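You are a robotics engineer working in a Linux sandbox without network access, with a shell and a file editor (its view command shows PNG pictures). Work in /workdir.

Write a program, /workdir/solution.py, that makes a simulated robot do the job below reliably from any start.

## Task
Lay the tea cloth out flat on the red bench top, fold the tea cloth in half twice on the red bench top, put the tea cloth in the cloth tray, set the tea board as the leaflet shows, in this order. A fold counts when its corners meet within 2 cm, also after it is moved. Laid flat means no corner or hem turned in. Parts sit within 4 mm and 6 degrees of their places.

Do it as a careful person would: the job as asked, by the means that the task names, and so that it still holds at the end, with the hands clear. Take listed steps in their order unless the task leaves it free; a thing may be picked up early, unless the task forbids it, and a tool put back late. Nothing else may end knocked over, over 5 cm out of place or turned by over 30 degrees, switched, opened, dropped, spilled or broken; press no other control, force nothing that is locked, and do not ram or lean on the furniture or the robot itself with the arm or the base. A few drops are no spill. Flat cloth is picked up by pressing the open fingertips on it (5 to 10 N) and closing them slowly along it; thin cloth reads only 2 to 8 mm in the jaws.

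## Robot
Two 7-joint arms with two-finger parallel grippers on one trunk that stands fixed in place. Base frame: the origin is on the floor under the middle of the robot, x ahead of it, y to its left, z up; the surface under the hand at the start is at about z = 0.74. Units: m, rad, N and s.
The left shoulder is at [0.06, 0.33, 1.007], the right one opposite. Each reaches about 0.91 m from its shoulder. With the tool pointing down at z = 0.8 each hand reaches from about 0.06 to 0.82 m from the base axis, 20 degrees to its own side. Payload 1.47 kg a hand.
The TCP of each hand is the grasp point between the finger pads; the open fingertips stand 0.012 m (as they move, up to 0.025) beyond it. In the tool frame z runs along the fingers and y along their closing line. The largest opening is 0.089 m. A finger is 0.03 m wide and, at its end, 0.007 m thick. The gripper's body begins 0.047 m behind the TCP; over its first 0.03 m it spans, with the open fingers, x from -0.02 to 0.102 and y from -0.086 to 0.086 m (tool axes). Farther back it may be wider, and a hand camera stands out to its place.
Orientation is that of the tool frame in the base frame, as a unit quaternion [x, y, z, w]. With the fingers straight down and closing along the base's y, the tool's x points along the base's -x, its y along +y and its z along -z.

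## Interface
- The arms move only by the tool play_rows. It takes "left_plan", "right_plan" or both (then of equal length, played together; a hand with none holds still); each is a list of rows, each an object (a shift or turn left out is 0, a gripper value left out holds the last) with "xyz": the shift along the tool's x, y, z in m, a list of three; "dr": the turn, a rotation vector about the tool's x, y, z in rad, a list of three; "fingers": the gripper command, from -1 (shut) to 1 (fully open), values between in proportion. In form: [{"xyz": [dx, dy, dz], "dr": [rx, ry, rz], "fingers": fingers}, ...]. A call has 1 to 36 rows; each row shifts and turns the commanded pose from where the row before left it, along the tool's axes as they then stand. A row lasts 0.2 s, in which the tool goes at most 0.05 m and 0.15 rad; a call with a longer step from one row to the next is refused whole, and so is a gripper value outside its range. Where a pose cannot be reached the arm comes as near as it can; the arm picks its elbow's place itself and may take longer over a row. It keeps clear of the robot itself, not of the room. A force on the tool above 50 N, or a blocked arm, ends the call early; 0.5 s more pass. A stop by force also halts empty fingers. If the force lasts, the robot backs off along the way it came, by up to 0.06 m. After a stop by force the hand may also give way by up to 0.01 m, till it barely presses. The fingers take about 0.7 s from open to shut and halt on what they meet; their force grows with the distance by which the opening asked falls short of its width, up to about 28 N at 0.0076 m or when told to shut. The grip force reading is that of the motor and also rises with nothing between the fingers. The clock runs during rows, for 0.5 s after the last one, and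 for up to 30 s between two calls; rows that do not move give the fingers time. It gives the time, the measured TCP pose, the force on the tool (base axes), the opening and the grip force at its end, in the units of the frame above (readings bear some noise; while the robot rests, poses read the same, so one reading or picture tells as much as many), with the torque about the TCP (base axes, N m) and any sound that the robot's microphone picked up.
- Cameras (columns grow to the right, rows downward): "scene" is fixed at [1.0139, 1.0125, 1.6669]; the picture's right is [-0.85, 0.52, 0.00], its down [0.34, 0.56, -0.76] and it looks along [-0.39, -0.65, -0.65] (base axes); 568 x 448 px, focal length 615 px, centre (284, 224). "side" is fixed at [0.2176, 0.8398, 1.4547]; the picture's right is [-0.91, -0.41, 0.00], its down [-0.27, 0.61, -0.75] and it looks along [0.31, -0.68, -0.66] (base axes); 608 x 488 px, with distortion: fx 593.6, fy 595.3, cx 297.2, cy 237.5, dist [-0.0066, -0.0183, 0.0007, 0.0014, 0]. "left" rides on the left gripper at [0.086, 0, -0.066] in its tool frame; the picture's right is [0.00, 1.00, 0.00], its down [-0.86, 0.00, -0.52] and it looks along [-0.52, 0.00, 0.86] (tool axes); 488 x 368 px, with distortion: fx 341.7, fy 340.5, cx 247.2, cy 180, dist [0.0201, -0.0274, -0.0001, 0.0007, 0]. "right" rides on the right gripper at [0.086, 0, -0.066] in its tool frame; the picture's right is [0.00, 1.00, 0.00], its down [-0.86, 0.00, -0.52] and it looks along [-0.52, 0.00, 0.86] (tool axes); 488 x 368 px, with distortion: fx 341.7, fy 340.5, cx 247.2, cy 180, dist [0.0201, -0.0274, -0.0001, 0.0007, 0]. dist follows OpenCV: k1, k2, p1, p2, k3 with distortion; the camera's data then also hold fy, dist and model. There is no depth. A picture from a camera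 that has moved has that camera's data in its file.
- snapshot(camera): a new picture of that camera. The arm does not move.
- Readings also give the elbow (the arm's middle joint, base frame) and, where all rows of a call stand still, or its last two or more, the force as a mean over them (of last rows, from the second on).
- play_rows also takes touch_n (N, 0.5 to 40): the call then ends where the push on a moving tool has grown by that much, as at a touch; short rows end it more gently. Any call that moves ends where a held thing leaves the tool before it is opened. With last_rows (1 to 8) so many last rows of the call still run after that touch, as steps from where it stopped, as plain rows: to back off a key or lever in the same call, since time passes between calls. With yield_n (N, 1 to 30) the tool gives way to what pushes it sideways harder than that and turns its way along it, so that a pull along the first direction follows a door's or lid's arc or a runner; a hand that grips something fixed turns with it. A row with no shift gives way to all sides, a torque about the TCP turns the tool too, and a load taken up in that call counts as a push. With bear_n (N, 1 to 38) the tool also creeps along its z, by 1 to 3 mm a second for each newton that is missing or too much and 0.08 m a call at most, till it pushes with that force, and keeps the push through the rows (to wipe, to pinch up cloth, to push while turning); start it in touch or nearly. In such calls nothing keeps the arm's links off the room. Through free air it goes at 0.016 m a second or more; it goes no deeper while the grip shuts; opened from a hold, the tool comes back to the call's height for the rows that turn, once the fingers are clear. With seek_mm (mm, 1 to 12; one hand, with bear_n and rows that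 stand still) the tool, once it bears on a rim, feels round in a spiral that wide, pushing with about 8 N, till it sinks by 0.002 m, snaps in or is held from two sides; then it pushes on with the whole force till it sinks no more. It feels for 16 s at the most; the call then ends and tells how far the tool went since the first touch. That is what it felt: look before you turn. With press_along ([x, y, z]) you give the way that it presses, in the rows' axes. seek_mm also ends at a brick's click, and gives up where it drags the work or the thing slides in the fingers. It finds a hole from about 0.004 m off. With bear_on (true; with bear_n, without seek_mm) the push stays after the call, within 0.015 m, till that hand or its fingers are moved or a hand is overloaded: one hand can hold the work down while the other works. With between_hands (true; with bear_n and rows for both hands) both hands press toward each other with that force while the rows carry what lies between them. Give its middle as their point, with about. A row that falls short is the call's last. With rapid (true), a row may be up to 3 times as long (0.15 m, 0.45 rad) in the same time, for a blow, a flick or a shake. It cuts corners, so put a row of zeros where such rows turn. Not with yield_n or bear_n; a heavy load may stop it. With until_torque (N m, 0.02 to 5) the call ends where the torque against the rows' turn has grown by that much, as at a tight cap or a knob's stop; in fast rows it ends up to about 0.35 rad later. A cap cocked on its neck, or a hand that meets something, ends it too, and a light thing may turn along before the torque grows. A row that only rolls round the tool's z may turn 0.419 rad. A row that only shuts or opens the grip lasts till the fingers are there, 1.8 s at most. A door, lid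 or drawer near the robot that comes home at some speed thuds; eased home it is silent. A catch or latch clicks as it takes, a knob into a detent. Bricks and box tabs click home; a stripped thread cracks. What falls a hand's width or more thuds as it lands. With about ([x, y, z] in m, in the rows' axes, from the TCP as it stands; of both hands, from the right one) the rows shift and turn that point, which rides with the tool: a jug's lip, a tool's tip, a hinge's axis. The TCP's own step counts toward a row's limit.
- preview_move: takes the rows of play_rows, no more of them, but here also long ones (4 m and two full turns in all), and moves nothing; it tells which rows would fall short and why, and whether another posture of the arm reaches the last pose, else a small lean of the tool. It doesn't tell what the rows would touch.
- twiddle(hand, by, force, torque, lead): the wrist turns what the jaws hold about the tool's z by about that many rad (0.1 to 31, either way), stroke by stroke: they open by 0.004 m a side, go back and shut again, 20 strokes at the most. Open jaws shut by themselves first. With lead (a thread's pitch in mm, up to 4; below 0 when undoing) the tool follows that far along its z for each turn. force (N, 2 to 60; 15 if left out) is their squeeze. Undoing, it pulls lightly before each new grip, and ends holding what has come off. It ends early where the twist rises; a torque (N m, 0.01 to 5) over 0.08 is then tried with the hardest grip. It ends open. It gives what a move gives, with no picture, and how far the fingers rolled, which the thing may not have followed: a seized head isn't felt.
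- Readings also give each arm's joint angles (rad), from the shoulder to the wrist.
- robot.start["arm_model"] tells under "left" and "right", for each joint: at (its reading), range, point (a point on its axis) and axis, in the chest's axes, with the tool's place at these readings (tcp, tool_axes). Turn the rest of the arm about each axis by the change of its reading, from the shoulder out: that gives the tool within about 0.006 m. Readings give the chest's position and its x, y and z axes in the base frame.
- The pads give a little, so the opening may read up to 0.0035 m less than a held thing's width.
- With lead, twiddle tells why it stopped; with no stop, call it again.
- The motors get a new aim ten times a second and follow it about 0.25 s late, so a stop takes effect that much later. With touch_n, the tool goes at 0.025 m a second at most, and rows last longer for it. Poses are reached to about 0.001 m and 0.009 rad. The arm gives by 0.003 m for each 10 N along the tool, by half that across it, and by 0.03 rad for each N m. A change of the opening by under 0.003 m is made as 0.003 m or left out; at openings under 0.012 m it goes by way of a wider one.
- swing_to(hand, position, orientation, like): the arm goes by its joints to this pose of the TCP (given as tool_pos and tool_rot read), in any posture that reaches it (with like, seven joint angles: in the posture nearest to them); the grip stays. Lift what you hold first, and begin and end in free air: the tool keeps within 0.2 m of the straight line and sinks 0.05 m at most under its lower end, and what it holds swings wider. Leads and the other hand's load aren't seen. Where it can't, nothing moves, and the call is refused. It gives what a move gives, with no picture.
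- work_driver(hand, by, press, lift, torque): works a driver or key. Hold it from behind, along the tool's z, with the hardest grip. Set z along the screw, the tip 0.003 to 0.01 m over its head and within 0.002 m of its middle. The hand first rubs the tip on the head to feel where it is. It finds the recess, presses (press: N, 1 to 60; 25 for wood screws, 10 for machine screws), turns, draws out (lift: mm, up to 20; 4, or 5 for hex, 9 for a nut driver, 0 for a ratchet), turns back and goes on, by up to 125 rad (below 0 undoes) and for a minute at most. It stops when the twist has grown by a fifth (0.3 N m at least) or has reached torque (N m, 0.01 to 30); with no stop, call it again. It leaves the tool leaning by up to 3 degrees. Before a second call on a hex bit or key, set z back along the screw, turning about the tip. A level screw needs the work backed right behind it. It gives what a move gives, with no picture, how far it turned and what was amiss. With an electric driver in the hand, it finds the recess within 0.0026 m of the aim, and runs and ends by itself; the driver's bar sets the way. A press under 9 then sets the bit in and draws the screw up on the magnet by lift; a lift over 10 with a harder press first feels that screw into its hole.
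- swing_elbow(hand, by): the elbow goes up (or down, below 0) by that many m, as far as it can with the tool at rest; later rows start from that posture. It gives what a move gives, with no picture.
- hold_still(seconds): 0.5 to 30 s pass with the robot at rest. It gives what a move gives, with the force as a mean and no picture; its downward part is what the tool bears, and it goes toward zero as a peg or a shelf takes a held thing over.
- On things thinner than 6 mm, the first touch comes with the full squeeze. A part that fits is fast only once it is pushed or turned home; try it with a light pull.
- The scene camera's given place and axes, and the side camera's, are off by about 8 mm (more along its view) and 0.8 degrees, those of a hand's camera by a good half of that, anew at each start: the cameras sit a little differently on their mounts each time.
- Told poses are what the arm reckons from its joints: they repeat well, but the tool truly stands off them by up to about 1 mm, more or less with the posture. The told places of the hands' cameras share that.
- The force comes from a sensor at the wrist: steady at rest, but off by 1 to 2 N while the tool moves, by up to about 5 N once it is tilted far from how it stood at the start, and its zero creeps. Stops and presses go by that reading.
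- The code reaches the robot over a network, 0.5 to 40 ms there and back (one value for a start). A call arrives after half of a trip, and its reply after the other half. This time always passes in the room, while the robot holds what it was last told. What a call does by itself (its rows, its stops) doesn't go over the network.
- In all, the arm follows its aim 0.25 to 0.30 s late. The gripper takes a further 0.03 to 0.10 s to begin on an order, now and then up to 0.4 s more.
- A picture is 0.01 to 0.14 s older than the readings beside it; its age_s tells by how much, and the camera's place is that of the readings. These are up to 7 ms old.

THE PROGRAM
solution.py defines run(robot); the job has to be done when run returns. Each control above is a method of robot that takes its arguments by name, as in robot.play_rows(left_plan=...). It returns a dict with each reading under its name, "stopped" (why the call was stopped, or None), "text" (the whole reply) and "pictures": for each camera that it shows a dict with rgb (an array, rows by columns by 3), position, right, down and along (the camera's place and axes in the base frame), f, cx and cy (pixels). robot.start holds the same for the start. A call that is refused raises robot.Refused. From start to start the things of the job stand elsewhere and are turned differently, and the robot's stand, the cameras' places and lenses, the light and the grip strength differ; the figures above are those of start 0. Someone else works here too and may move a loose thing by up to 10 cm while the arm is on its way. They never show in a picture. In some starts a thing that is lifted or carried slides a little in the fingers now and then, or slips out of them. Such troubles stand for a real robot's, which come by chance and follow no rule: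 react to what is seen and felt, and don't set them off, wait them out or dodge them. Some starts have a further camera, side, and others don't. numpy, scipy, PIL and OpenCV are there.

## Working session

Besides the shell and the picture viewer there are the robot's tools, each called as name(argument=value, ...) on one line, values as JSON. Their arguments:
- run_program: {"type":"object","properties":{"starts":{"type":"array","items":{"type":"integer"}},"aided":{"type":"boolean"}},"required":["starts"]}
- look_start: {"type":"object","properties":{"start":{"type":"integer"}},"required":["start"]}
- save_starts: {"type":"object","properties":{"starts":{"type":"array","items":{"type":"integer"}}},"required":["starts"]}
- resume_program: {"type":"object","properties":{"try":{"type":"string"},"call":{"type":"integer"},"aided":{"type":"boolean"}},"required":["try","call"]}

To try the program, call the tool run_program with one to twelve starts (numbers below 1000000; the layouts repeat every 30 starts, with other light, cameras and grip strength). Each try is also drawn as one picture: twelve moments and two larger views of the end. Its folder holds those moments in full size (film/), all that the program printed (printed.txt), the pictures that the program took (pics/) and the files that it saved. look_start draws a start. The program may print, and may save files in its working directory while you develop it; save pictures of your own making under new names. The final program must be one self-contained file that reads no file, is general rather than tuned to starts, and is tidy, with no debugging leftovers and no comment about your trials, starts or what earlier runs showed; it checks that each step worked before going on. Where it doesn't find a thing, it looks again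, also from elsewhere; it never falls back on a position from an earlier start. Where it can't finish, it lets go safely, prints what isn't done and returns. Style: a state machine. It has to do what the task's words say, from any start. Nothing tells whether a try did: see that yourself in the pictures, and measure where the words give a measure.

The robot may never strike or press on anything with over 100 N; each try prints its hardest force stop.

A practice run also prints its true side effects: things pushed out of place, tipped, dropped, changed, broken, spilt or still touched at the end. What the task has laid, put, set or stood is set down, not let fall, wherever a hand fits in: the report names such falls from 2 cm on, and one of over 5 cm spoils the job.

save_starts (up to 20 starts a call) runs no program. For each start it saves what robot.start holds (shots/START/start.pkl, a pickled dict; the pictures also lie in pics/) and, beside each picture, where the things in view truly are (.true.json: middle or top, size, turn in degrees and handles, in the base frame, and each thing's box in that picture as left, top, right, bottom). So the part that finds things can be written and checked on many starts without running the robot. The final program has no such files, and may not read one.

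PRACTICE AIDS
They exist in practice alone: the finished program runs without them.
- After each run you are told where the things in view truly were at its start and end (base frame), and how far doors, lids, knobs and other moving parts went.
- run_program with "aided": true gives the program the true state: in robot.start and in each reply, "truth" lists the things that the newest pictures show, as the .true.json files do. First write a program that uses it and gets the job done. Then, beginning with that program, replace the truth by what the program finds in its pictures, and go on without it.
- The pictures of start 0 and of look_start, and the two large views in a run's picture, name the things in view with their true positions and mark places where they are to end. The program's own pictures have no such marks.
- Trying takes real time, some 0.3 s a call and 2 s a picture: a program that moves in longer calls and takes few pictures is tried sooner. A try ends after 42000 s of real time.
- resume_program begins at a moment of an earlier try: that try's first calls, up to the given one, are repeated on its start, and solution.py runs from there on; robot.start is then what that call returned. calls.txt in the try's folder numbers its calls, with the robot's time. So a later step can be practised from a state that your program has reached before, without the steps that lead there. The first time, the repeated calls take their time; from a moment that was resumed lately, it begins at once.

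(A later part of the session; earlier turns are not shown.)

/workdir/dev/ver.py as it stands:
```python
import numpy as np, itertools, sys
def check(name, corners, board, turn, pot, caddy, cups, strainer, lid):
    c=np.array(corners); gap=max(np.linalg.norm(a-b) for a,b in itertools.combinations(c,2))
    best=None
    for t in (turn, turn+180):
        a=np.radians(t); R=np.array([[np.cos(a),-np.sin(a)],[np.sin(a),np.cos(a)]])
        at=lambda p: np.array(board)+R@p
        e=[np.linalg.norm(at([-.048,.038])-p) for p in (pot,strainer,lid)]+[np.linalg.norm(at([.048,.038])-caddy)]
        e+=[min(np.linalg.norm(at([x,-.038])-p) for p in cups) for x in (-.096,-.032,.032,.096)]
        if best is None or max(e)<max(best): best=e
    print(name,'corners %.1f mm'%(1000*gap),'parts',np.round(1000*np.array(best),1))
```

```bash
cd /workdir/dev; python3 - <<'EOF'
from ver import check
check('686',[[0.629,0.258,0.749],[0.634,0.259,0.751],[0.636,0.255,0.751],[0.633,0.256,0.746]],[.391,.254],-83,[.422,.307],[.435,.211],[[.365,.154],[.35,.281],[.356,.218],[.342,.344]],[.423,.306],[.423,.306])
check('687',[[0.532,0.535,0.748],[0.533,0.534,0.749],[0.534,0.533,0.751],[0.533,0.535,0.746]],[.327,.579],-86,[.363,.63],[.369,.534],[[.295,.48],[.284,.673],[.291,.544],[.288,.608]],[.362,.629],[.361,.629])
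check('688',[[0.605,0.465,0.748],[0.607,0.464,0.749],[0.607,0.459,0.751],[0.607,0.465,0.746]],[.369,.37],-89,[.405,.419],[.407,.323],[[.329,.4],[.331,.337],[.329,.465],[.333,.273]],[.406,.419],[.405,.418])
check('689',[[0.645,0.144,0.748],[0.646,0.144,0.75],[0.647,0.144,0.751],[0.647,0.147,0.746]],[.399,.239],-94,[.441,.284],[.433,.189],[[.364,.274],[.354,.146],[.368,.337],[.359,.21]],[.442,.284],[.442,.284])
check('690',[[0.604,0.386,0.749],[0.609,0.371,0.751],[0.603,0.384,0.746],[0.604,0.382,0.748]],[.428,.399],-85,[.462,.451],[.47,.354],[[.388,.428],[.382,.491],[.393,.364],[.398,.301]],[.462,.45],[.463,.45])
check('693',[[0.641,0.668,0.76],[0.649,0.679,0.746],[0.649,0.677,0.747],[0.654,0.663,0.755]],[.407,.604],-90,[.446,.652],[.445,.555],[[.37,.636],[.369,.508],[.37,.7],[.369,.572]],[.446,.652],[.446,.652])
check('694',[[0.614,0.222,0.748],[0.61,0.227,0.748],[0.616,0.222,0.751],[0.616,0.223,0.746]],[.334,.206],79,[.288,.166],[.305,.26],[[.365,.168],[.389,.293],[.352,.104],[.377,.23]],[.288,.165],[.288,.165])
check('695',[[0.577,0.446,0.746],[0.569,0.447,0.748],[0.569,0.45,0.75],[0.589,0.462,0.747]],[.399,.572],-90,[.437,.621],[.437,.526],[[.362,.669],[.362,.604],[.361,.539],[.361,.477]],[.438,.622],[.438,.623])
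check('702',[[0.555,0.645,0.748],[0.554,0.647,0.749],[0.555,0.642,0.751],[0.556,0.646,0.746]],[.384,.574],-97,[.428,.616],[.415,.521],[[.342,.546],[.357,.673],[.334,.483],[.351,.611]],[.429,.618],[.428,.618])
check('703',[[0.589,0.446,0.751],[0.597,0.447,0.754],[0.59,0.444,0.746],[0.591,0.445,0.748]],[.394,.507],-90,[.432,.556],[.431,.459],[[.355,.412],[.355,.474],[.356,.604],[.356,.54]],[.432,.556],[.432,.555])
EOF
cd ..; diff solution_146.py solution_156.py | grep -A60 "def close_view" | head -90; grep -c "does not go" runs/146_*/printed.txt runs/138_*/printed.txt | grep -v ":0"
```

```text
686 corners 7.9 mm parts [1.1 0.3 0.3 0.4 0.8 0.6 1.2 0.1]
687 corners 5.5 mm parts [1.5 0.7 0.8 0.8 1.8 1.2 0.5 1. ]
688 corners 7.8 mm parts [1.2 0.4 1.3 0.9 0.5 2.  0.7 0.5]
689 corners 5.8 mm parts [0.8 1.8 1.8 0.8 0.5 0.8 0.3 0.4]
690 corners 15.9 mm parts [0.9 0.4 1.3 0.5 0.4 0.8 0.2 1.1]
693 corners 19.5 mm parts [1. 1. 1. 1. 1. 1. 0. 0.]
694 corners 8.4 mm parts [0.5 1.2 1.2 0.9 1.1 0.7 0.4 0.6]
695 corners 25.0 mm parts [1.  2.2 3.2 2.  1.4 1.  1.  1. ]
702 corners 6.5 mm parts [1.1 1.7 1.1 1.1 1.3 1.  1.  0.7]
703 corners 11.0 mm parts [1.  1.  0.  1.  1.  1.  1.4 1.4]
>     def close_view(self, hand, at, base, yaw, tilt):
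>         """A picture of a place from near by."""
>         options = [(abs(turn) + 10 * (distance - 0.2), view_pose(above(at, base + 0.04), distance, yaw + turn, tilt, hand))
898c967
<                 return find_parts(self.arms.view(hand), base)
---
>                 return self.arms.view(hand)
900a970,972
>     def inspect(self, hand, at, base, yaw):
>         return find_parts(self.close_view(hand, at, base, yaw, 0.35), base)
> 
925c997,1002
<         over = start + [0, 0, kind.height - kind.grip + 0.015, 0, 0, 0]
---
>         self.grasp(hand, kind, start, part.shown)
>         return lean, end
> 
>     def grasp(self, hand, kind, pose, shown=True):
>         """Comes down on a part and shuts the jaws. One that did not show is taken wherever the hand meets something."""
>         arms, over = self.arms, pose + [0, 0, kind.height - kind.grip + 0.015, 0, 0, 0]
927c1004
<         if arms.move({hand: [over, start]}, step=0.005, touch_n=6 if part.shown else 3) and part.shown:
---
>         if arms.move({hand: [over, pose]}, step=0.005, touch_n=6 if shown else 3) and shown:
934d1010
<         return lean, end
1016d1091
<                 print("the %s is not in its place" % seat.kind.name)
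1017a1093
>                 raise Trouble("the %s is not in its place" % seat.kind.name)
1032,1034c1108,1109
<     def move_aside(self, part, cost):
<         """Stands a part at the free place with the least cost, by the hand that does it best, if one can."""
<         bench = self.bench
---
>     def free_places(self, cost, skip=()):
>         """Places on the bench, and their costs with the want of room added."""
1036,1037c1111,1112
<         places = places[bench.inset(places) > 0.05]
<         distances, heights = bench.surroundings(places, [part])
---
>         places = places[self.bench.inset(places) > 0.05]
>         distances, heights = self.bench.surroundings(places, skip)
1039c1114,1159
<         costs = np.where(room > 0.05, cost(places) + 5 * np.maximum(0.07 - room, 0), np.inf)
---
>         return places, np.where(room > 0.05, cost(places) + 5 * np.maximum(0.07 - room, 0), np.inf)
> 
>     def raising(self, hand, kind, posture):
>         """The cost, the hand and both end poses for taking a fallen part and standing it on the bench. The hand
>         tips about its closing line; where it cannot tip all the way, the part settles by the rest."""
>         places, costs = self.free_places(lambda places: norm(places - posture[:2]) + 5 * np.maximum(abs(reach(hand, places) - 0.5) - 0.06, 0))
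>         best = (np.inf, hand, None, None)
>         for sense, lean in product((1, -1), LEANS):
>             first, start = self.best_pose(hand, [axis_pose(kind, posture, posture[3] + PI * (sense > 0), lean)], kind.width + 0.02, ())
>             last = np.clip(lean + sense * posture[4], -0.6, 1.0)
>             rest = abs(lean + sense * posture[4] - last)
>             first += 10 * rest + abs(last) + 0.5 * abs(lean)
>             for index in np.argsort(costs)[:60:6]:
>                 if rest < 0.45 and first + costs[index] < best[0]:
>                     upright, yaw = np.r_[above(places[index], kind.height / 2), 0, 0], easy_yaw(hand, places[index])
runs/146_start650/printed.txt:1
runs/146_start651/printed.txt:2
runs/138_start483/printed.txt:1
```

View /workdir/runs/156_start691/film.png

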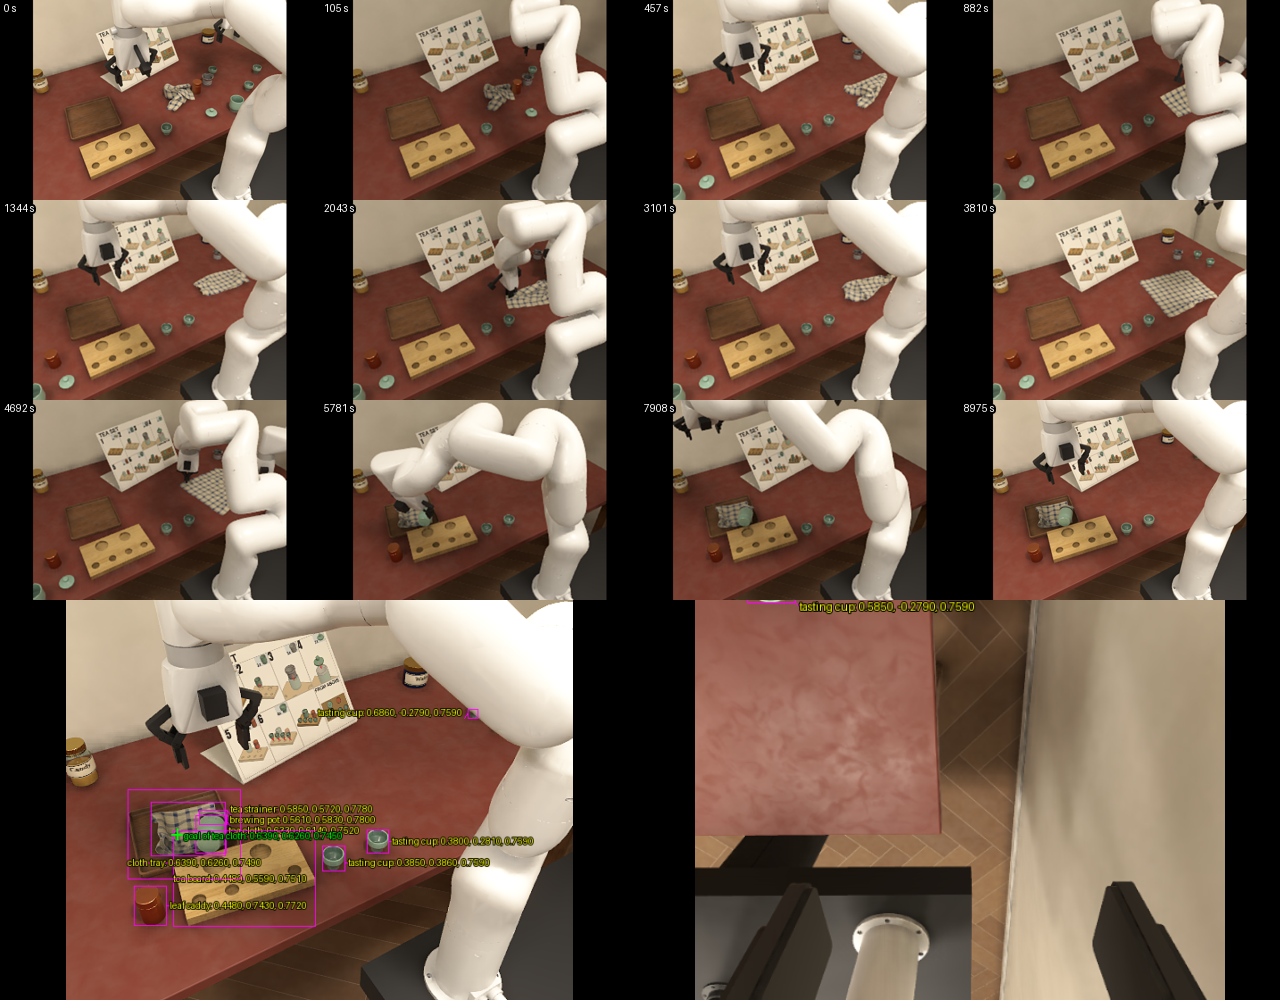

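```bash
cd /workdir; grep -H -A1 "SEAT" runs/*/log.txt | grep -v "^--" | awk '/SEAT/ && $5+0>0.002 {print; p=1; next} p&&/SEEK/ {print} {p=0}' | cut -c6-110 | tail -50; echo; grep -h "SEAT" runs/*/log.txt | wc -l; grep -H "CARRY FAILED" runs/*/log.txt | cut -c6-120 | tail -20
```

```text
132_start403/log.txt:   SEAT cup dz .0083 [.424 .145]
132_start403/log.txt-   SEEK dz -.0007 [-4.776 -6.255]
132_start403/log.txt:   SEAT cup dz .0102 [ .911 -.312]
132_start403/log.txt-   SEEK dz .0002 [1.811 .488]
132_start404/log.txt:   SEAT pot dz .0024 [ .868 -.16 ]
132_start404/log.txt-   SEEK dz -.0082 [-3.032  5.14 ]
132_start406/log.txt:   SEAT lid dz .0051 [ .481 -.378]
132_start406/log.txt-   SEEK dz -.0010 [ .681 -1.278]
132_start406/log.txt:   SEAT cup dz .0087 [-.129 -.384]
132_start406/log.txt-   SEEK dz -.0004 [ .371 -.184]
132_start407/log.txt:   SEAT pot dz .0034 [ .264 -.092]
132_start407/log.txt-   SEEK dz -.0017 [-10.336   3.408]
132_start407/log.txt:   SEAT strainer dz .0327 [-.039  .065]
132_start407/log.txt-   SEEK dz .0194 [6.161 2.865]
132_start407/log.txt:   SEAT cup dz .0085 [-.089  .324]
132_start407/log.txt-   SEEK dz .0001 [.411 2.524]
132_start407/log.txt:   SEAT cup dz .0100 [-.365 -.277]
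132_start407/log.txt-   SEEK dz .0011 [3.235 1.023]
132_start408/log.txt:   SEAT pot dz .0068 [.381 .353]
132_start408/log.txt-   SEEK dz -.0057 [-3.119  .953]
132_start408/log.txt:   SEAT cup dz .0086 [-.619  .01 ]
132_start408/log.txt-   SEEK dz -.0016 [-3.119 -1.59 ]
132_start410/log.txt:   SEAT lid dz .0045 [.567 .572]
132_start410/log.txt-   SEEK dz -.0031 [.467 1.372]
132_start410/log.txt:   SEAT cup dz .0090 [-.224  .514]
132_start410/log.txt-   SEEK dz -.0002 [-2.024 -.586]
132_start412/log.txt:   SEAT pot dz .0033 [.5   .227]
132_start412/log.txt-   SEEK dz -.0028 [-7.1   -1.173]
132_start412/log.txt:   SEAT strainer dz .0335 [.647 .397]
132_start412/log.txt-   SEEK dz .0006 [.347 2.897]
132_start412/log.txt:   SEAT lid dz .0065 [-.406 -.394]
132_start412/log.txt-   SEEK dz -.0015 [ 1.094 -1.394]
132_start412/log.txt:   SEAT caddy dz .0086 [ .498 -.175]
132_start412/log.txt-   SEEK dz -.0001 [-5.002 -6.475]
132_start412/log.txt:   SEAT cup dz .0082 [-.29  -.238]
132_start412/log.txt-   SEEK dz -.0004 [-1.39   .362]
132_start413/log.txt:   SEAT lid dz .0048 [.721 .266]
132_start413/log.txt-   SEEK dz .0042 [1.021 .766]
132_start413/log.txt:   SEAT lid dz .0053 [.931 .427]
132_start413/log.txt-   SEEK dz -.0014 [1.531 1.127]
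132_start413/log.txt:   SEAT cup dz .0081 [-.019 -.029]
132_start413/log.txt-   SEEK dz -.0010 [-1.619 -.229]
135_start411/log.txt:   SEAT lid dz .0050 [-.043  .233]
135_start411/log.txt-   SEEK dz -.0017 [ 1.057 -.367]
135_start411/log.txt:   SEAT caddy dz .0042 [ .547 -.035]
135_start411/log.txt-   SEEK dz .0046 [-5.353 -.135]
135_start411/log.txt:   SEAT caddy dz .0078 [-.359 -.394]
135_start411/log.txt-   SEEK dz -.0002 [-5.259 -6.994]
135_start411/log.txt:   SEAT cup dz .0079 [.328 .051]
135_start411/log.txt-   SEEK dz -.0011 [-1.272 -1.549]

429
123_start351/log.txt:   CARRY FAILED .0 [ .481  .338  .81  -3.124  .004  .   ] 805.2
123_start351/log.txt:   CARRY FAILED .0 [.565 .041 .793 2.624 .001 .004] 952.6
123_start353/log.txt:   CARRY FAILED .0024 [ .545 -.178  .808 -2.714 -.001  .004] 236.0
123_start353/log.txt:   CARRY FAILED .0 [ .525  .022  .809  2.555  .004 -.001] 937.2
123_start353/log.txt:   CARRY FAILED .0 [ .509  .358  .809 -3.08   .006  .   ] 1011.7
124_start385/log.txt:   CARRY FAILED .0135 [ .38  -.2    .806 -2.753  .002  .   ] 754.3
124_start388/log.txt:   CARRY FAILED .0 [ .405 -.07   .809  2.281  .004 -.002] 932.8
128_start397/log.txt:   CARRY FAILED .0416 [ .436  .476  .82  -2.953  .027 -.036] 186.7
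132_start407/log.txt:   CARRY FAILED .0 [ .386 -.163  .809  2.152  .003  .005] 793.9
132_start408/log.txt:   CARRY FAILED .0 [ .492 -.421  .794  2.935  .002 -.   ] 997.4
132_start409/log.txt:   CARRY FAILED .058 [ .475  .763  .863 -2.336 -.003 -.003] 262.5
132_start411/log.txt:   CARRY FAILED .0 [ .397  .51   .873 -2.649 -.005 -.005] 828.0
132_start412/log.txt:   CARRY FAILED .0 [ .516  .499  .839 -2.792  .011  .006] 902.5
132_start413/log.txt:   CARRY FAILED .0 [ .591 -.134  .809 -2.792 -.006 -.001] 203.1
132_start413/log.txt:   CARRY FAILED .0 [ .512  .408  .808 -2.973  .004 -.004] 801.0
132_start413/log.txt:   CARRY FAILED .0 [ .36   .274  .817  2.965 -.004  .002] 939.7
133_start417/log.txt:   CARRY FAILED .0436 [ .391  .783  .79  -2.204  .005  .003] 253.5
133_start426/log.txt:   CARRY FAILED .0 [ .461  .34   .794 -3.118  .    -.002] 87.3
133_start439/log.txt:   CARRY FAILED .0581 [ .483  .763  .851 -2.344  .003  .003] 269.2
133_start439/log.txt:   CARRY FAILED .0 [.394 .322 .794 3.12  .002 .004] 382.8
```

```bash
cd /workdir/dev; cat looks.py | head -40
```

```text
"""looks.py RUN kind cols size [from to]: montage of the cloth looks of a clean run; kind j = judge looks, s = stack looks"""
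import sys,json,glob; sys.path.insert(0,'/workdir/dev')
from ld import *
run,kind,cols,size=sys.argv[1],sys.argv[2],int(sys.argv[3]),int(sys.argv[4]); lo,hi=map(int,sys.argv[5:7]) if len(sys.argv)>5 else (0,99999)
def view(f):
    p=json.load(open(f)); p['rgb']=cv2.imread(f[:-4]+'png')[...,::-1].copy(); return S.View(p,.089)
ims=[]
F=sorted(glob.glob('/workdir/runs/%s/pics/*.json'%run),key=lambda f:int(f.split('/')[-1].split('_')[0])); F=[f for f in F if '/000_' not in f and 'true' not in f]
calls=[l.split() for l in open('/workdir/runs/%s/calls.txt'%run) if 'snapshot' in l]
for f,c in zip(F,calls):
    if 'left' not in f or not lo<=int(c[0])<=hi: continue
    p=json.load(open(f)); e,a=np.array(p['position']),np.array(p['along']); d=(.74-e[2])/a[2]; at=(e+d*a)[:2]+[.06*d,0]
    k='j' if abs(d-.53)<.006 else 's' if min(abs(d-.35),abs(d-.3),abs(d-.42))<.004 else ''
    if not k or k not in kind: continue
    h=.25 if k=='j' or d>.4 else .15; G=S.Grid(at-h,at+h,2*h/size); v=view(f); im=v.plan(G,.745)[0][::-1,::-1,::-1][:size,:size].copy()
    cv2.putText(im,'%s %ss'%(c[0],c[1][:-2]),(2,12),0,.42,(0,255,255),1); ims.append(im); print(c[0],f.split('/')[-1],end='; ')
ims+=[0*ims[0]]*(-len(ims)%cols)
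cv2.imwrite('/workdir/view/a.png',np.vstack([np.hstack(ims[i:i+cols]) for i in range(0,len(ims),cols)]))
```

```bash
cd /workdir; cmp solution.py solution_156.py && echo same; wc -l solution.py dev/m_*.py; ls; nproc; uptime
```

```text
same
  2281 solution.py
   154 dev/m_arm.py
   428 dev/m_bench.py
   881 dev/m_cloth.py
   153 dev/m_geo.py
   245 dev/m_job.py
   342 dev/m_parts.py
   101 dev/m_view.py
  4585 total
dev
dev_075
dev_086
dev_087
dev_094
dev_099
dev_100
dev_106
dev_119
dev_123
dev_127
dev_131
dev_132
dev_135
dev_138
dev_146
dev_156
pics
runs
shots
solution.py
solution_138.py
solution_146.py
solution_156.py
start0
view
2
 00:40:50 up 1 day,  3:31,  0 users,  load average: 0.01, 0.08, 0.21
```

save_starts(starts=[0])

```text
shots/0: start.pkl, pics/000_scene.true.json, pics/000_right.true.json, pics/000_left.true.json, pics/000_side.true.json
```

```bash
cd /workdir; cat dev/m_job.py dev/m_parts.py
```

```text
class Job:
    """The state machine. Each state is a method that returns the name of the next one."""

    STEPS = ("lay the cloth flat", "fold the cloth twice", "put the cloth in the tray", "set the tea board")
    LONGEST = 11000  # seconds after which no more is tried on the cloth
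    STATES = {  # how often a state may be entered, and the state that follows if it goes wrong
        "wake": (3, "wake"), "clear": (30, "survey"), "survey": (36, "survey"), "raise_part": (36, "survey"), "shift_heap": (4, "survey"),
        "judge": (500, "survey"), "slide_heap": (80, "judge"), "draw_hem": (100, "judge"), "lay_anew": (80, "judge"),
        "tow": (70, "judge"), "scrape": (60, "judge"), "smooth": (60, "judge"), "shake_out": (40, "judge"),
        "fold": (7, "judge"), "stow": (9, "survey"), "judge_tray": (10, "survey"), "set_board": (50, "survey")}
    MEANS = {  # from how large a share of the cloth on which means are tried in turn, while none gets it further
        0.8: "smooth scrape smooth scrape smooth scrape smooth scrape smooth lay_anew " * 3,
        0.6: "lay_anew scrape tow lay_anew scrape tow lay_anew draw_hem lay_anew",
        0.0: "lay_anew draw_hem lay_anew draw_hem lay_anew draw_hem lay_anew"}

    def __init__(self, robot):
        self.arms = Arms(robot)
        self.bench = Bench(self.arms)
        self.parts = Parts(self.arms, self.bench)
        self.spreader = Spreader(self.arms, self.bench)
        self.folder = Folder(self.arms, self.bench)
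        self.done, self.tries = 0, Counter()
        self.cloth_at = self.sight = None
        self.start_afresh(0.0)

    def start_afresh(self, share):
        """Forgets which means were tried, as the cloth lies in a new way."""
        self.best_share, self.lately, self.towed = share, Counter(), []
        if share < 0.6:
            self.trailed = []

    def work(self):
        state = "wake"
        state = dbg(restore, self, state)
        while state:
            dbg(enter, self, state)
            most, fallback = self.STATES[state]
            self.tries[state] += 1
            self.lately[state] += 1
            if self.tries[state] > most or (self.arms.last["time"] > self.LONGEST and not self.done):
                break
            try:
                state = getattr(self, state)()
            except (Trouble, ValueError, IndexError) as trouble:
                print("%s: %s" % (state, trouble))
                dbg(trouble_log, self, trouble)
                self.let_go()
                state = fallback
        self.let_go()
        if self.done < len(self.STEPS):
            print("Not done: " + ", ".join(self.STEPS[self.done:]))

    def let_go(self):
        """Frees both hands and takes them to their places of rest."""
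        for _ in range(3):
            try:
                if self.bench.zone is not None:
                    self.spreader.let_go()
                self.arms.park(HANDS)
                return
            except Trouble as trouble:
                dbg(log, "TROUBLE in let_go", trouble)
                print("letting go: %s" % trouble)
                self.arms.untangle()

    def wake(self):
        for hand in HANDS:
            self.arms.swing(hand, HOME[hand])
        self.bench.survey()
        self.bench.calibrate()
        self.bench.choose_zone()
        dbg(log, "zone", self.bench.zone, "near", self.bench.near, "far", self.bench.far, "parts", len(self.bench.loose))
        return "clear"

    def survey(self):
        self.bench.survey()
        if self.bench.patches and self.lately["raise_part"] < 8:
            return "raise_part"
        return "set_board" if self.done >= 3 else "clear"

    def raise_part(self):
        """Stands up a part that has fallen over."""
        if any(self.parts.raise_up(*patch) for patch in self.bench.patches):
            return "survey"
        return "set_board" if self.done >= 3 else "clear"

    def clear(self):
        """Moves one part out of the way of the cloth."""
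        bench, folded = self.bench, self.done == 2

        def cost(places):
            hindrance = bench.hindrance(places, folded, 0.012)
            return (norm(places - part.at) + 0.4 * (reach("left", places) > 0.68) + 9 * (bench.tray.distance(places) < 0.1)
                    + np.where(hindrance < bench.hindrance(part.at, folded) - 0.5, 10 * hindrance, np.inf))

        blocking = sorted((part for part in bench.loose if bench.hindrance(part.at, folded) > folded), key=lambda part: bench.hindrance(part.at, folded))
        may_shift = not folded and self.tries["shift_heap"] < 3
        covered = may_shift and bench.covered()
        for part in () if covered else blocking:
            if self.parts.move_aside(part, cost):
                return "clear"
        for hand in HANDS:
            self.parts.retire(hand)
        self.cloth_at = bench.heap_middle()
        if self.cloth_at is None:
            return "judge_tray"
        bench.clutter &= ~bench.heap
        hidden = len(bench.loose) < len(SEATS) and not self.tries["judge"] and not self.tries["shift_heap"]
        stuck = may_shift and any(bench.off_zone(part.at) < -0.04 for part in blocking)
        return "shift_heap" if covered or hidden or stuck else "judge"

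    def shift_heap(self):
        """Takes the cloth off parts that it hides or hems in."""
        sight = self.spreader.look("left", self.cloth_at, 0.45)
        self.arms.park(["left"])
        self.spreader.shift_heap(sight)
        return "survey"

    def judge(self):
        """Looks how the cloth lies, and picks the means to get it flat."""
        sight = self.sight = self.spreader.look("left", self.cloth_at, 0.53)
        self.arms.park(["left"])
        self.cloth_at, share = sight.centre, sight.open_share()
        if sight.is_stack():
            return "stow" if self.done == 2 else "shake_out"
        if not self.best_share - 0.2 < share < self.best_share + 0.03:
            self.start_afresh(share)
        if norm(sight.centre - self.cloth_place()) > (0.045 if share < 0.33 else 0.15 if share < 0.6 else 0.105) and self.lately["slide_heap"] < 2:
            return "slide_heap"
        self.done = int(sight.is_flat())
        if self.done:
            return "fold" if share > 0.99 or self.lately["smooth"] > 1 else "smooth"
        sharp = share > 0.8 and sight.cuts.max() < BLUNT and self.lately["smooth"] < 2
        barred = {"smooth": sight.cuts.max() > 0.07, "scrape": sharp or not sight.tucks([]),
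                  "lay_anew": not self.spreader.hem_grips(sight)}
        due = Counter()
        for state in next(means for least, means in self.MEANS.items() if share > least).split():
            due[state] += 1
            if self.lately[state] < due[state] and not barred.get(state):
                return state
        return "shake_out"

    def cloth_place(self):
        """Where the cloth should lie: a heap to one side, so that there is room to draw it out."""
        return self.bench.zone + np.array([-0.01, 0.08]) * (self.sight.open_share() < 0.33)

    def slide_heap(self):
        if self.spreader.slide_heap(self.sight, self.cloth_place()):
            self.cloth_at = self.bench.zone
        return "judge"

    def draw_hem(self):
        if self.spreader.draw_hem(self.sight, self.lately["draw_hem"] - 1):
            self.cloth_at = self.bench.zone
        return "judge"

    def tow(self):
        way = self.spreader.tow(self.sight, self.towed)
        if way is not None:
            self.towed.append(way)
            self.cloth_at = self.bench.zone
        return "judge"

    def scrape(self):
        """Uses the bench's edge, unless the robot's stand leaves no drop behind it."""
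        if self.bench.near < 0.2:
            return "tow"
        self.cloth_at, self.trailed = self.bench.zone, []
        self.towed = self.spreader.scrape(self.sight, self.towed)
        return "judge"

    def shake_out(self):
        """Lifts the cloth by one spot, each time by another, and lays it down loosely for a new beginning."""
        self.start_afresh(0.0)
        self.done, self.cloth_at = 0, self.sight.centre
        hand = self.spreader.take_up(self.sight, 2.4 * self.tries["shake_out"])
        self.cloth_at = self.bench.zone
        self.spreader.put_down(hand, self.bench.zone, 0.17)
        return "judge"

    def lay_anew(self):
        self.cloth_at = self.bench.zone
        options = self.spreader.hem_grips(self.sight, trailed=self.trailed)
        lay = options[0 if self.sight.open_share() > 0.75 else (self.lately["lay_anew"] - 1) % len(options)]
        self.trailed = self.trailed[-4:] + [lay]
        self.spreader.lay_anew(lay)
        turn = np.arccos(lay.trail) - lay.bearing
        self.trailed = [old._replace(bearing=old.bearing + turn) for old in self.trailed]
        return "judge"

    def smooth(self):
        self.spreader.smooth(self.sight)
        return "judge"

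    def fold(self):
        self.start_afresh(0.0)
        self.cloth_at = self.folder.fold_second(self.folder.take_side(self.folder.fold_first(self.sight)))
        self.folder.pat_corners(self.folder.look("left", self.cloth_at, 0.35, 0.008))
        if not self.folder.check(self.cloth_at, 0)[0]:
            raise Trouble("the folds are not clean")
        self.done = 2
        return "stow"

    def stow(self):
        """Draws the folded cloth into the tray, unless a part has to be moved out of its way first."""
        bench = self.bench
        bench.find_tray()
        sight = self.folder.look("left", self.cloth_at, 0.35, 0.008)
        self.cloth_at = sight.centre
        if not sight.is_stack():
            raise Trouble("the folds are not clean")
        tail, edge = sight.middles[np.argsort(sight.middles[:, 0])[[0, -1]]]
        bench.track = bench.tow_track(tail, angle_of(edge - tail), 10)
        self.arms.park(["left"])
        if self.lately["stow"] == 1 and any(bench.off_track(part.at) < -0.02 for part in bench.loose):
            return "survey"
        self.folder.stow(edge, *bench.track)
        return "judge_tray"

    def judge_tray(self):
        """Looks whether the cloth lies in the tray with its corners together; if not, it is taken out again."""
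        self.bench.find_tray()
        clean, self.sight = self.folder.check(self.bench.tray.centre, self.bench.track[1][-1], self.bench.tray)
        self.arms.park(["left"])
        if self.done < 2:
            return "shake_out"
        self.done = 3 if clean else 0
        return "survey"

    def set_board(self):
        """Checks the board, and brings the next part of the leaflet nearer to it or sets it."""
        bench = self.bench
        view = self.parts.review_board()
        seat = next((seat for seat in SEATS if seat not in bench.seated), None)
        if seat is None:
            self.done = 4
            return None
        bench.loose = [part for part in bench.loose if not part.base]
        bench.loose += self.parts.strays(view, seat)
        parts = sorted((part for part in bench.loose if part.kind is seat.kind), key=lambda part: (-part.base, norm(part.at - bench.board.centre)))
        if not parts:
            raise Trouble("the %s is not in view" % seat.kind.name)
        if not self.parts.bring_near(parts[0], seat):
            self.parts.seat(parts[0], seat)
        return "set_board"
# The place of a part on the board: its recess, the level of its foot, and that of the rim it passes.
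Seat = namedtuple("Seat", "kind recess base rim")
SEATS = (Seat(POT, 0, 0.012, BOARD_TOP), Seat(STRAINER, 0, 0.0375, 0.074), Seat(LID, 0, 0.07, 0.0825),
         Seat(CADDY, 1, 0.012, BOARD_TOP), *(Seat(CUP, recess, 0.012, BOARD_TOP) for recess in (2, 3, 4, 5)))
LEANS = (0, 0.15, -0.15, 0.3, -0.3, 0.45, -0.45, 0.6)


def grip_pose(kind, at, base, yaw, lean):
    """The pose that holds an upright part. The hand leans about its closing line, away from the camera's side."""
    height = base + kind.grip + tip_length(kind.width) * np.cos(lean) + 0.013 * abs(np.sin(lean)) * (kind.height - kind.grip < 0.015)
    pose = np.r_[above(at, height), yaw, -lean * heading(yaw)]
    pose[:2] -= np.clip(height - base - kind.height + 0.004, 0, None) * np.tan(lean) * -heading(yaw)
    return pose


def axis_pose(kind, posture, yaw, lean):
    """The pose that holds a part in any posture, with the fingertips a little beyond its axis."""
    pose = np.r_[rings_of(posture, [min(kind.grip + 0.01, kind.height - 0.006) - kind.height / 2], [0])[0, 0], yaw, -lean * heading(yaw)]
    pose[:3] -= (tip_length(kind.width) - 0.009) * rotation(pose)[:, 2]
    return pose


def in_reach(hand, pose):
    return 0.18 < wrist_distance(hand, pose) < 0.636 and abs(twist(hand, pose, pose[3])) < 2.45


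class Parts:
    """Moves the parts of the tea set."""

    def __init__(self, arms, bench):
        self.arms, self.bench = arms, bench
        self.lost_at = np.zeros(2)

    def best_pose(self, hand, poses, width, skip):
        """The cost and the pose of the best of those poses that are in reach and have room."""
        other = {OTHER[hand]: self.arms.rest[OTHER[hand]]}
        poses = [pose for pose in poses if in_reach(hand, pose) and arm_gap({hand: pose, **other}) > 0.03]
        if not poses:
            return np.inf, None
        gaps = self.bench.gaps(poses, width, skip)
        strain = np.array([abs(twist(hand, pose, pose[3])) for pose in poses])
        costs = np.where(gaps > 0.001, 100 * np.maximum(0.018 - gaps, 0) + 0.05 * strain + np.maximum(strain - 2, 0), np.inf)
        return costs.min(), poses[np.argmin(costs)]

    def holding(self, hand, part, at, base, lean, play):
        """The best pose to hold a part at a place, with the jaws wider than it by some play."""
        poses = [grip_pose(part.kind, at, base, easy_yaw(hand, at) + turn, lean) for turn in np.linspace(-2.4, 2.4, 25)]
        return self.best_pose(hand, poses, part.kind.width + play, [part])

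    def plan(self, hand, part, at, base, play):
        """The cost, lean and both end poses of a carry."""
        best = (np.inf, 0, None, None)
        for lean in LEANS:
            if 2 * abs(lean) < best[0]:
                (first, start), (second, end) = (self.holding(hand, part, *place, lean, room)
                                                 for place, room in (((part.at, part.base), 0.02), ((at, base), play)))
                best = min(best, (first + second + 2 * abs(lean), lean, start, end), key=lambda option: option[0])
        return best

    def route(self, hand, end, shape, margin, floor, skip=(), lean=None):
        """The lowest short way to a pose that clears all things. With a lean, it keeps a part upright."""
        start = self.arms.pose(hand)
        ends = np.array([start, end])
        ends[:, 3] = [twist(hand, pose, pose[3]) for pose in ends]
        middle, length = ends[:, :2].mean(0), norm(ends[1, :2] - ends[0, :2])
        side = across(unit(ends[1, :2] - ends[0, :2]))
        share = np.linspace(0, 1, 4 + int(length / 0.015))[:, None]
        best = (np.inf, None)
< truncated lines 314-333 >
...inset(poses) < 0.03) * (lean is not None)
                if cost < best[0] and all(in_reach(hand, pose) for pose in poses[1:-1:2]):
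                    best = (cost, poses)
        if best[1] is None:
            raise Trouble("the %s hand has no free way" % hand)
        return best[1]

    def retire(self, hand):
        arms = self.arms
        if norm(arms.pose(hand)[:3] - arms.rest[hand][:3]) > 0.03:
            arms.move({hand: [*self.route(hand, arms.rest[hand], hand_shape(OPEN), 0.02, 0)[2:-1:2], arms.rest[hand]]})
        arms.park([hand])

    def travel(self, hand, pose, width):
        """Takes an empty hand to a pose, with the other one out of the way."""
        self.retire(OTHER[hand])
        self.arms.move({hand: [*self.route(hand, pose, hand_shape(OPEN), 0.02, 0)[2:-1:2], pose]}, width=width)

    def close_view(self, hand, at, base, yaw, tilt):
        """A picture of a place from near by."""
        options = [(abs(turn) + 10 * (distance - 0.2), view_pose(above(at, base + 0.04), distance, yaw + turn, tilt, hand))
                   for distance in (0.2, 0.26, 0.34) for turn in np.arange(-2.4, 2.5, 0.6)]
        for _, pose in sorted(options, key=lambda option: option[0]):
            if in_reach(hand, pose) and self.bench.gaps([pose], OPEN)[0] > 0.03:
                self.travel(hand, pose, OPEN)
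                return self.arms.view(hand)
        raise Trouble("the %s hand cannot look at a part" % hand)

    def inspect(self, hand, at, base, yaw):
        return find_parts(self.close_view(hand, at, base, yaw, 0.35), base)

    def locate(self, hand, part, yaw):
        """Finds the place of a part anew from near by, if need be from several sides."""
        for turn in (0, 1.2, -1.2, 0):
            seen = [other.at for other in self.inspect(hand, part.at, part.base, yaw + turn)
                    if other.kind is part.kind and norm(other.at - part.at) < 0.03]
            if seen:
                moved, part.at = norm(seen[0] - part.at), seen[0]
                if moved < 0.015:
                    return
        raise Trouble("the %s is not where it was" % part.kind.name)

    def take(self, hand, part, at, base, play):
        """Takes a part for a carry. Returns the lean and the pose at the carry's end."""
        arms, kind = self.arms, part.kind
        if arms.askew(hand):
            self.retire(hand)
        start = self.plan(hand, part, at, base, play)[2]
        if part.shown:
            self.locate(hand, part, easy_yaw(hand, part.at) if start is None else start[3])
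        if abs(arms.last[hand + "_joint angles"][2]) > 1.1:
            dbg(log, "WOUND", np.array(arms.last[hand + "_joint angles"][:3]))
            self.retire(hand)
        _, lean, start, end = self.plan(hand, part, at, base, play)
        if start is None:
            raise Trouble("the %s cannot be taken" % kind.name)
        dbg(part_error, arms, part, "seen lean %.2f twists %.1f %.1f" % (lean, twist(hand, start, start[3]), twist(hand, end, end[3])))
        self.grasp(hand, kind, start, part.shown)
        return lean, end

    def grasp(self, hand, kind, pose, shown=True):
        """Comes down on a part and shuts the jaws. One that did not show is taken wherever the hand meets something."""
        arms, over = self.arms, pose + [0, 0, kind.height - kind.grip + 0.015, 0, 0, 0]
        self.travel(hand, over + [0, 0, 0.04, 0, 0, 0], kind.width + 0.02)
        if arms.move({hand: [over, pose]}, step=0.005, touch_n=6 if shown else 3) and shown:
            arms.shift([hand], [0, 0, 0.07], rapid=False)
            raise Trouble("the hand met something over the " + kind.name)
        arms.grip([hand], 0)
        if abs(arms.width(hand) - kind.width + 0.001) > 0.005:
            dbg(log, "width", arms.width(hand))
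            self.let_go(hand, kind.width + 0.02)
            raise Trouble("the grip on the %s is not right" % kind.name)

    def let_go(self, hand, width):
        self.arms.grip([hand], width)
        self.arms.shift([hand], [0, 0, 0.05], step=0.025, rapid=False)

    def carry(self, hand, part, lean, end, rim, skip=()):
        """Carries a part low over the bench till it hangs over the rim of its place."""
        arms, kind = self.arms, part.kind
        start = arms.pose(hand)
        shape = hand_shape(kind.width)
        bottom = above(part.at, part.base + 0.004) - start[:3] + np.c_[(kind.radius - 0.004) * FAN[::4], np.zeros(8)]
        shape = np.vstack([shape, np.c_[bottom @ rotation(start), np.full(8, 0.004)]])
        floor = start[2] - part.base + 0.01
        margin = np.clip(self.bench.gaps([start, end], kind.width, [part, *skip]).min() - 0.004, 0.002, 0.01)
        poses = self.route(hand, end, shape, margin, floor, [part, *skip], lean)
        hover = np.r_[end[:2], floor + rim - 0.002, end[3:]]
        poses[-1, 2] = max(poses[-1, 2], hover[2])
        dbg(log, "   carry", len(poses), "top %.3f" % (poses[:, 2].max() - floor), "w", arms.width(hand), "lean", lean, "gap %.3f" % margin, end[:4], "q", np.array(arms.last[hand + "_joint angles"][:3]))
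        arms.move({hand: [*poses, hover]}, step=0.02)

    def lower(self, hand, pose):
        """Lowers a part till it bears on something. Returns how far above the pose that is."""
        arms = self.arms
        for _ in range(2):
            arms.move({hand: np.r_[pose[:2], arms.pose(hand)[2] - 0.001, pose[3:]]}, step=0.005, touch_n=4)
        dbg(log, "   hover", (arms.pose(hand) - pose)[:2] * 1000)
        arms.move({hand: pose - [0, 0, 0.025, 0, 0, 0]}, step=0.003, touch_n=4)
        return arms.pose(hand)[2] - pose[2]

    @contextmanager
    def holding_on(self, hand, kind):
        """Lets go of a part after a carry; if that went wrong, it is first lowered where it hangs."""
        try:
            yield
        except Trouble:
            dbg(log, "   CARRY FAILED", self.arms.width(hand), self.arms.pose(hand), self.arms.last["time"])
            self.lost_at = self.arms.pose(hand)[:2]
            if self.arms.width(hand) > kind.width - 0.008:
                self.arms.shift([hand], [0, 0, BENCH_Z + 0.02 - self.arms.pose(hand)[2]], step=0.004, touch_n=4)
            raise
        finally:
            self.let_go(hand, kind.width + 0.009)

    def relay(self, hand, part, at):
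        """Stands a part at another place of the bench."""
        lean, end = self.take(hand, part, at, 0.0, 0.02)
        with self.holding_on(hand, part.kind):
            self.carry(hand, part, lean, end, 0.0)
            self.lower(hand, end)
        part.at, part.base, part.shown = at, 0.0, 1.0

    def seat(self, part, seat):
        """Sets a part into its place on the board, or else stands it back where it was."""
        arms, bench = self.arms, self.bench
        at = bench.place_of(seat)
        lean, end = self.take("left", part, at, seat.base, 0.008)
        start = arms.pose("left")
        with self.holding_on("left", part.kind):
            self.carry("left", part, lean, end, seat.rim)
            short = self.lower("left", end)
            dbg(log, "   SEAT", part.kind.name, "dz %.4f" % short, (arms.pose("left")[:2] - end[:2]) * 1000)
            if short > 0.002:
                arms.play({"left": [{}] * 3}, bear_n=8, seek_mm=4, press_along=(rotation(end).T @ [0, 0, -1]).tolist())
                short = arms.pose("left")[2] - end[2]
                dbg(log, "   SEEK dz %.4f" % short, (arms.pose("left")[:2] - end[:2]) * 1000)
            if short > 0.002:
                arms.shift(["left"], [0, 0, seat.rim + 0.008 - seat.base], step=0.01)
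                self.carry("left", Part(part.kind, at, seat.rim + 0.008), lean, start, 0.0, [part])
                self.lower("left", start)
        if not -0.007 < short <= 0.002:
            raise Trouble("the %s does not go into its place" % part.kind.name)
        part.at, part.base = at, seat.base
        bench.loose.remove(part)
        bench.seated[seat] = part

    def review_board(self):
        """Looks where the board is, whether the parts on it are in their places, and whether others stand on it."""
        bench = self.bench
        self.travel("left", bench.board_pose(0.36), OPEN)
        view = self.arms.view("left")
        bench.take_board(fit_board([view], bench.board, self.arms.mounts["left"], False)[0])
        dbg(save_board, self, view)
        for recess in {seat.recess for seat in bench.seated}:
            seat = max((seat for seat in bench.seated if seat.recess == recess), key=lambda seat: seat.base)
            at = bench.place_of(seat)
            looks = chain([find_parts(view, seat.base)], (self.inspect("left", at, seat.base, easy_yaw("left", at) + turn) for turn in (0, 1.5, -1.5)))
            if not any(part.kind is seat.kind and norm(part.at - at) < 0.005 for parts in looks for part in parts):
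                del bench.seated[seat]
                raise Trouble("the %s is not in its place" % seat.kind.name)
        return view

    def strays(self, view, seat):
        """The parts for a seat that stand on the board without having been set there. One that
        was lost over the seat, and shows upright nowhere, is taken to lie askew in it."""
        bench = self.bench
        at, seated = bench.place_of(seat), list(bench.seated.values())
        parts = [part for part in find_parts(view, seat.base) if norm(part.at - at) < 0.008]
        parts += [part for part in find_parts(view, BOARD_TOP) if bench.board.distance(part.at) < 0
                  and all(norm(part.at - other.at) > 0.025 for other in parts + seated)]
        if norm(self.lost_at - at) < 0.03 and sum(part.kind is seat.kind for part in parts + seated + bench.loose) < seat.kind.count:
            parts.append(Part(seat.kind, at, seat.base + 0.005, shown=0.0))
        return [part for part in parts if part.kind is seat.kind]

    def free_places(self, cost, skip=()):
        """Places on the bench, and their costs with the want of room added."""
        places = MAP.points()[::4, ::4].reshape(-1, 2)
        places = places[self.bench.inset(places) > 0.05]
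        distances, heights = self.bench.surroundings(places, skip)
        room = (distances - np.where(heights > 0.066, 0.05, 0)).min(-1)
        return places, np.where(room > 0.05, cost(places) + 5 * np.maximum(0.07 - room, 0), np.inf)

    def raising(self, hand, kind, posture):
        """The cost, the hand and both end poses for taking a fallen part and standing it on the bench. The hand
        tips about its closing line; where it cannot tip all the way, the part settles by the rest."""
        places, costs = self.free_places(lambda places: norm(places - posture[:2]) + 5 * np.maximum(abs(reach(hand, places) - 0.5) - 0.06, 0))
        best = (np.inf, hand, None, None)
        for sense, lean in product((1, -1), LEANS):
            first, start = self.best_pose(hand, [axis_pose(kind, posture, posture[3] + PI * (sense > 0), lean)], kind.width + 0.02, ())
            last = np.clip(lean + sense * posture[4], -0.6, 1.0)
            rest = abs(lean + sense * posture[4] - last)
            first += 10 * rest + abs(last) + 0.5 * abs(lean)
            for index in np.argsort(costs)[:60:6]:
                if rest < 0.45 and first + costs[index] < best[0]:
                    upright, yaw = np.r_[above(places[index], kind.height / 2), 0, 0], easy_yaw(hand, places[index])
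                    poses = [axis_pose(kind, upright, yaw + side * turn, last) for side in (-1, 1) for turn in (1.3, PI / 2)]
                    second, end = self.best_pose(hand, poses, kind.width + 0.02, ())
                    best = min(best, (first + second + costs[index], hand, start, end), key=lambda option: option[0])
        return best

    def raise_up(self, kind, at):
        """Looks whether a part has fallen over at a place, and stands it up. Returns whether it did."""
        arms, bench = self.arms, self.bench
        hand = min(HANDS, key=lambda hand: abs(reach(hand, at) - 0.45))
        posture = fit_posture([self.close_view(hand, at, 0, easy_yaw(hand, at) + turn, 0.1) for turn in (-1.8, 0, 1.8)], kind, at)
        dbg(posture_error, self, kind, at, posture)
        if posture is None or posture[4] < 0.35:
            return False
        bench.clutter &= norm(MAP.points() - posture[:2]) > 0.07
        bench.loose = [part for part in bench.loose if part.doubt < DOUBTFUL or norm(part.at - posture[:2]) > 0.07]
        _, hand, start, end = min((self.raising(hand, kind, posture) for hand in HANDS), key=lambda option: option[0])
        dbg(log, "raising", hand, start, end)
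        if start is None:
            return False
        self.retire(hand)
        self.grasp(hand, kind, start)
        shape = np.vstack([hand_shape(kind.width), np.r_[(posture[:3] - start[:3]) @ rotation(start), np.hypot(kind.radius, kind.height / 2)]])
        with self.holding_on(hand, kind):
            arms.shift([hand], [0, 0, 0.02], step=0.01)
            hover = end + [0, 0, 0.018, 0, 0, 0]
            arms.move({hand: [*self.route(hand, hover, shape, 0.005, 0), hover]}, step=0.02)
            self.lower(hand, end)
        self.retire(hand)
        return True

    def move_aside(self, part, cost):
        """Stands a part at the free place with the least cost, by the hand that does it best, if one can."""
        places, costs = self.free_places(cost, [part])
        best = (np.inf, None, None)
        for hand in HANDS:
            if any(np.isfinite(self.holding(hand, part, part.at, part.base, lean, 0.02)[0]) for lean in LEANS):
                own = np.where(abs(reach(hand, places) - 0.485) < 0.215, costs, np.inf)
                for index in np.argsort(own)[:120:8]:
                    if own[index] < best[0]:
                        effort = self.plan(hand, part, places[index], 0.0, 0.02)[0] + 20 * max(0.3 - reach(hand, part.at), 0)
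                        best = min(best, (own[index] + effort, hand, places[index]), key=lambda option: option[0])
                        if np.isfinite(effort):
                            break
        if best[1] is None:
            return False
        dbg(log, "relay", part.kind.name, best[1], part.at, best[2])
        self.relay(best[1], part, best[2])
        return True

    def bring_near(self, part, seat):
        """Stands a part elsewhere on the bench if it is on the board, where it may be tilted, or if the left
        hand cannot take it to its place. Returns whether it did."""
        if (not part.base and 0.28 < reach("left", part.at) < 0.7
                and np.isfinite(self.plan("left", part, self.bench.place_of(seat), seat.base, 0.008)[0])):
            return False
        if not self.move_aside(part, lambda places: norm(places - part.at) + 10 * np.maximum(abs(reach("left", places) - 0.48) - 0.14, 0)
                               + 10 * np.maximum(self.arms.rest["right"][1] + 0.33 - places[:, 1], 0) + (norm(places - part.at) < 0.05)):
            raise Trouble("the %s is out of reach" % part.kind.name)
        return True
```

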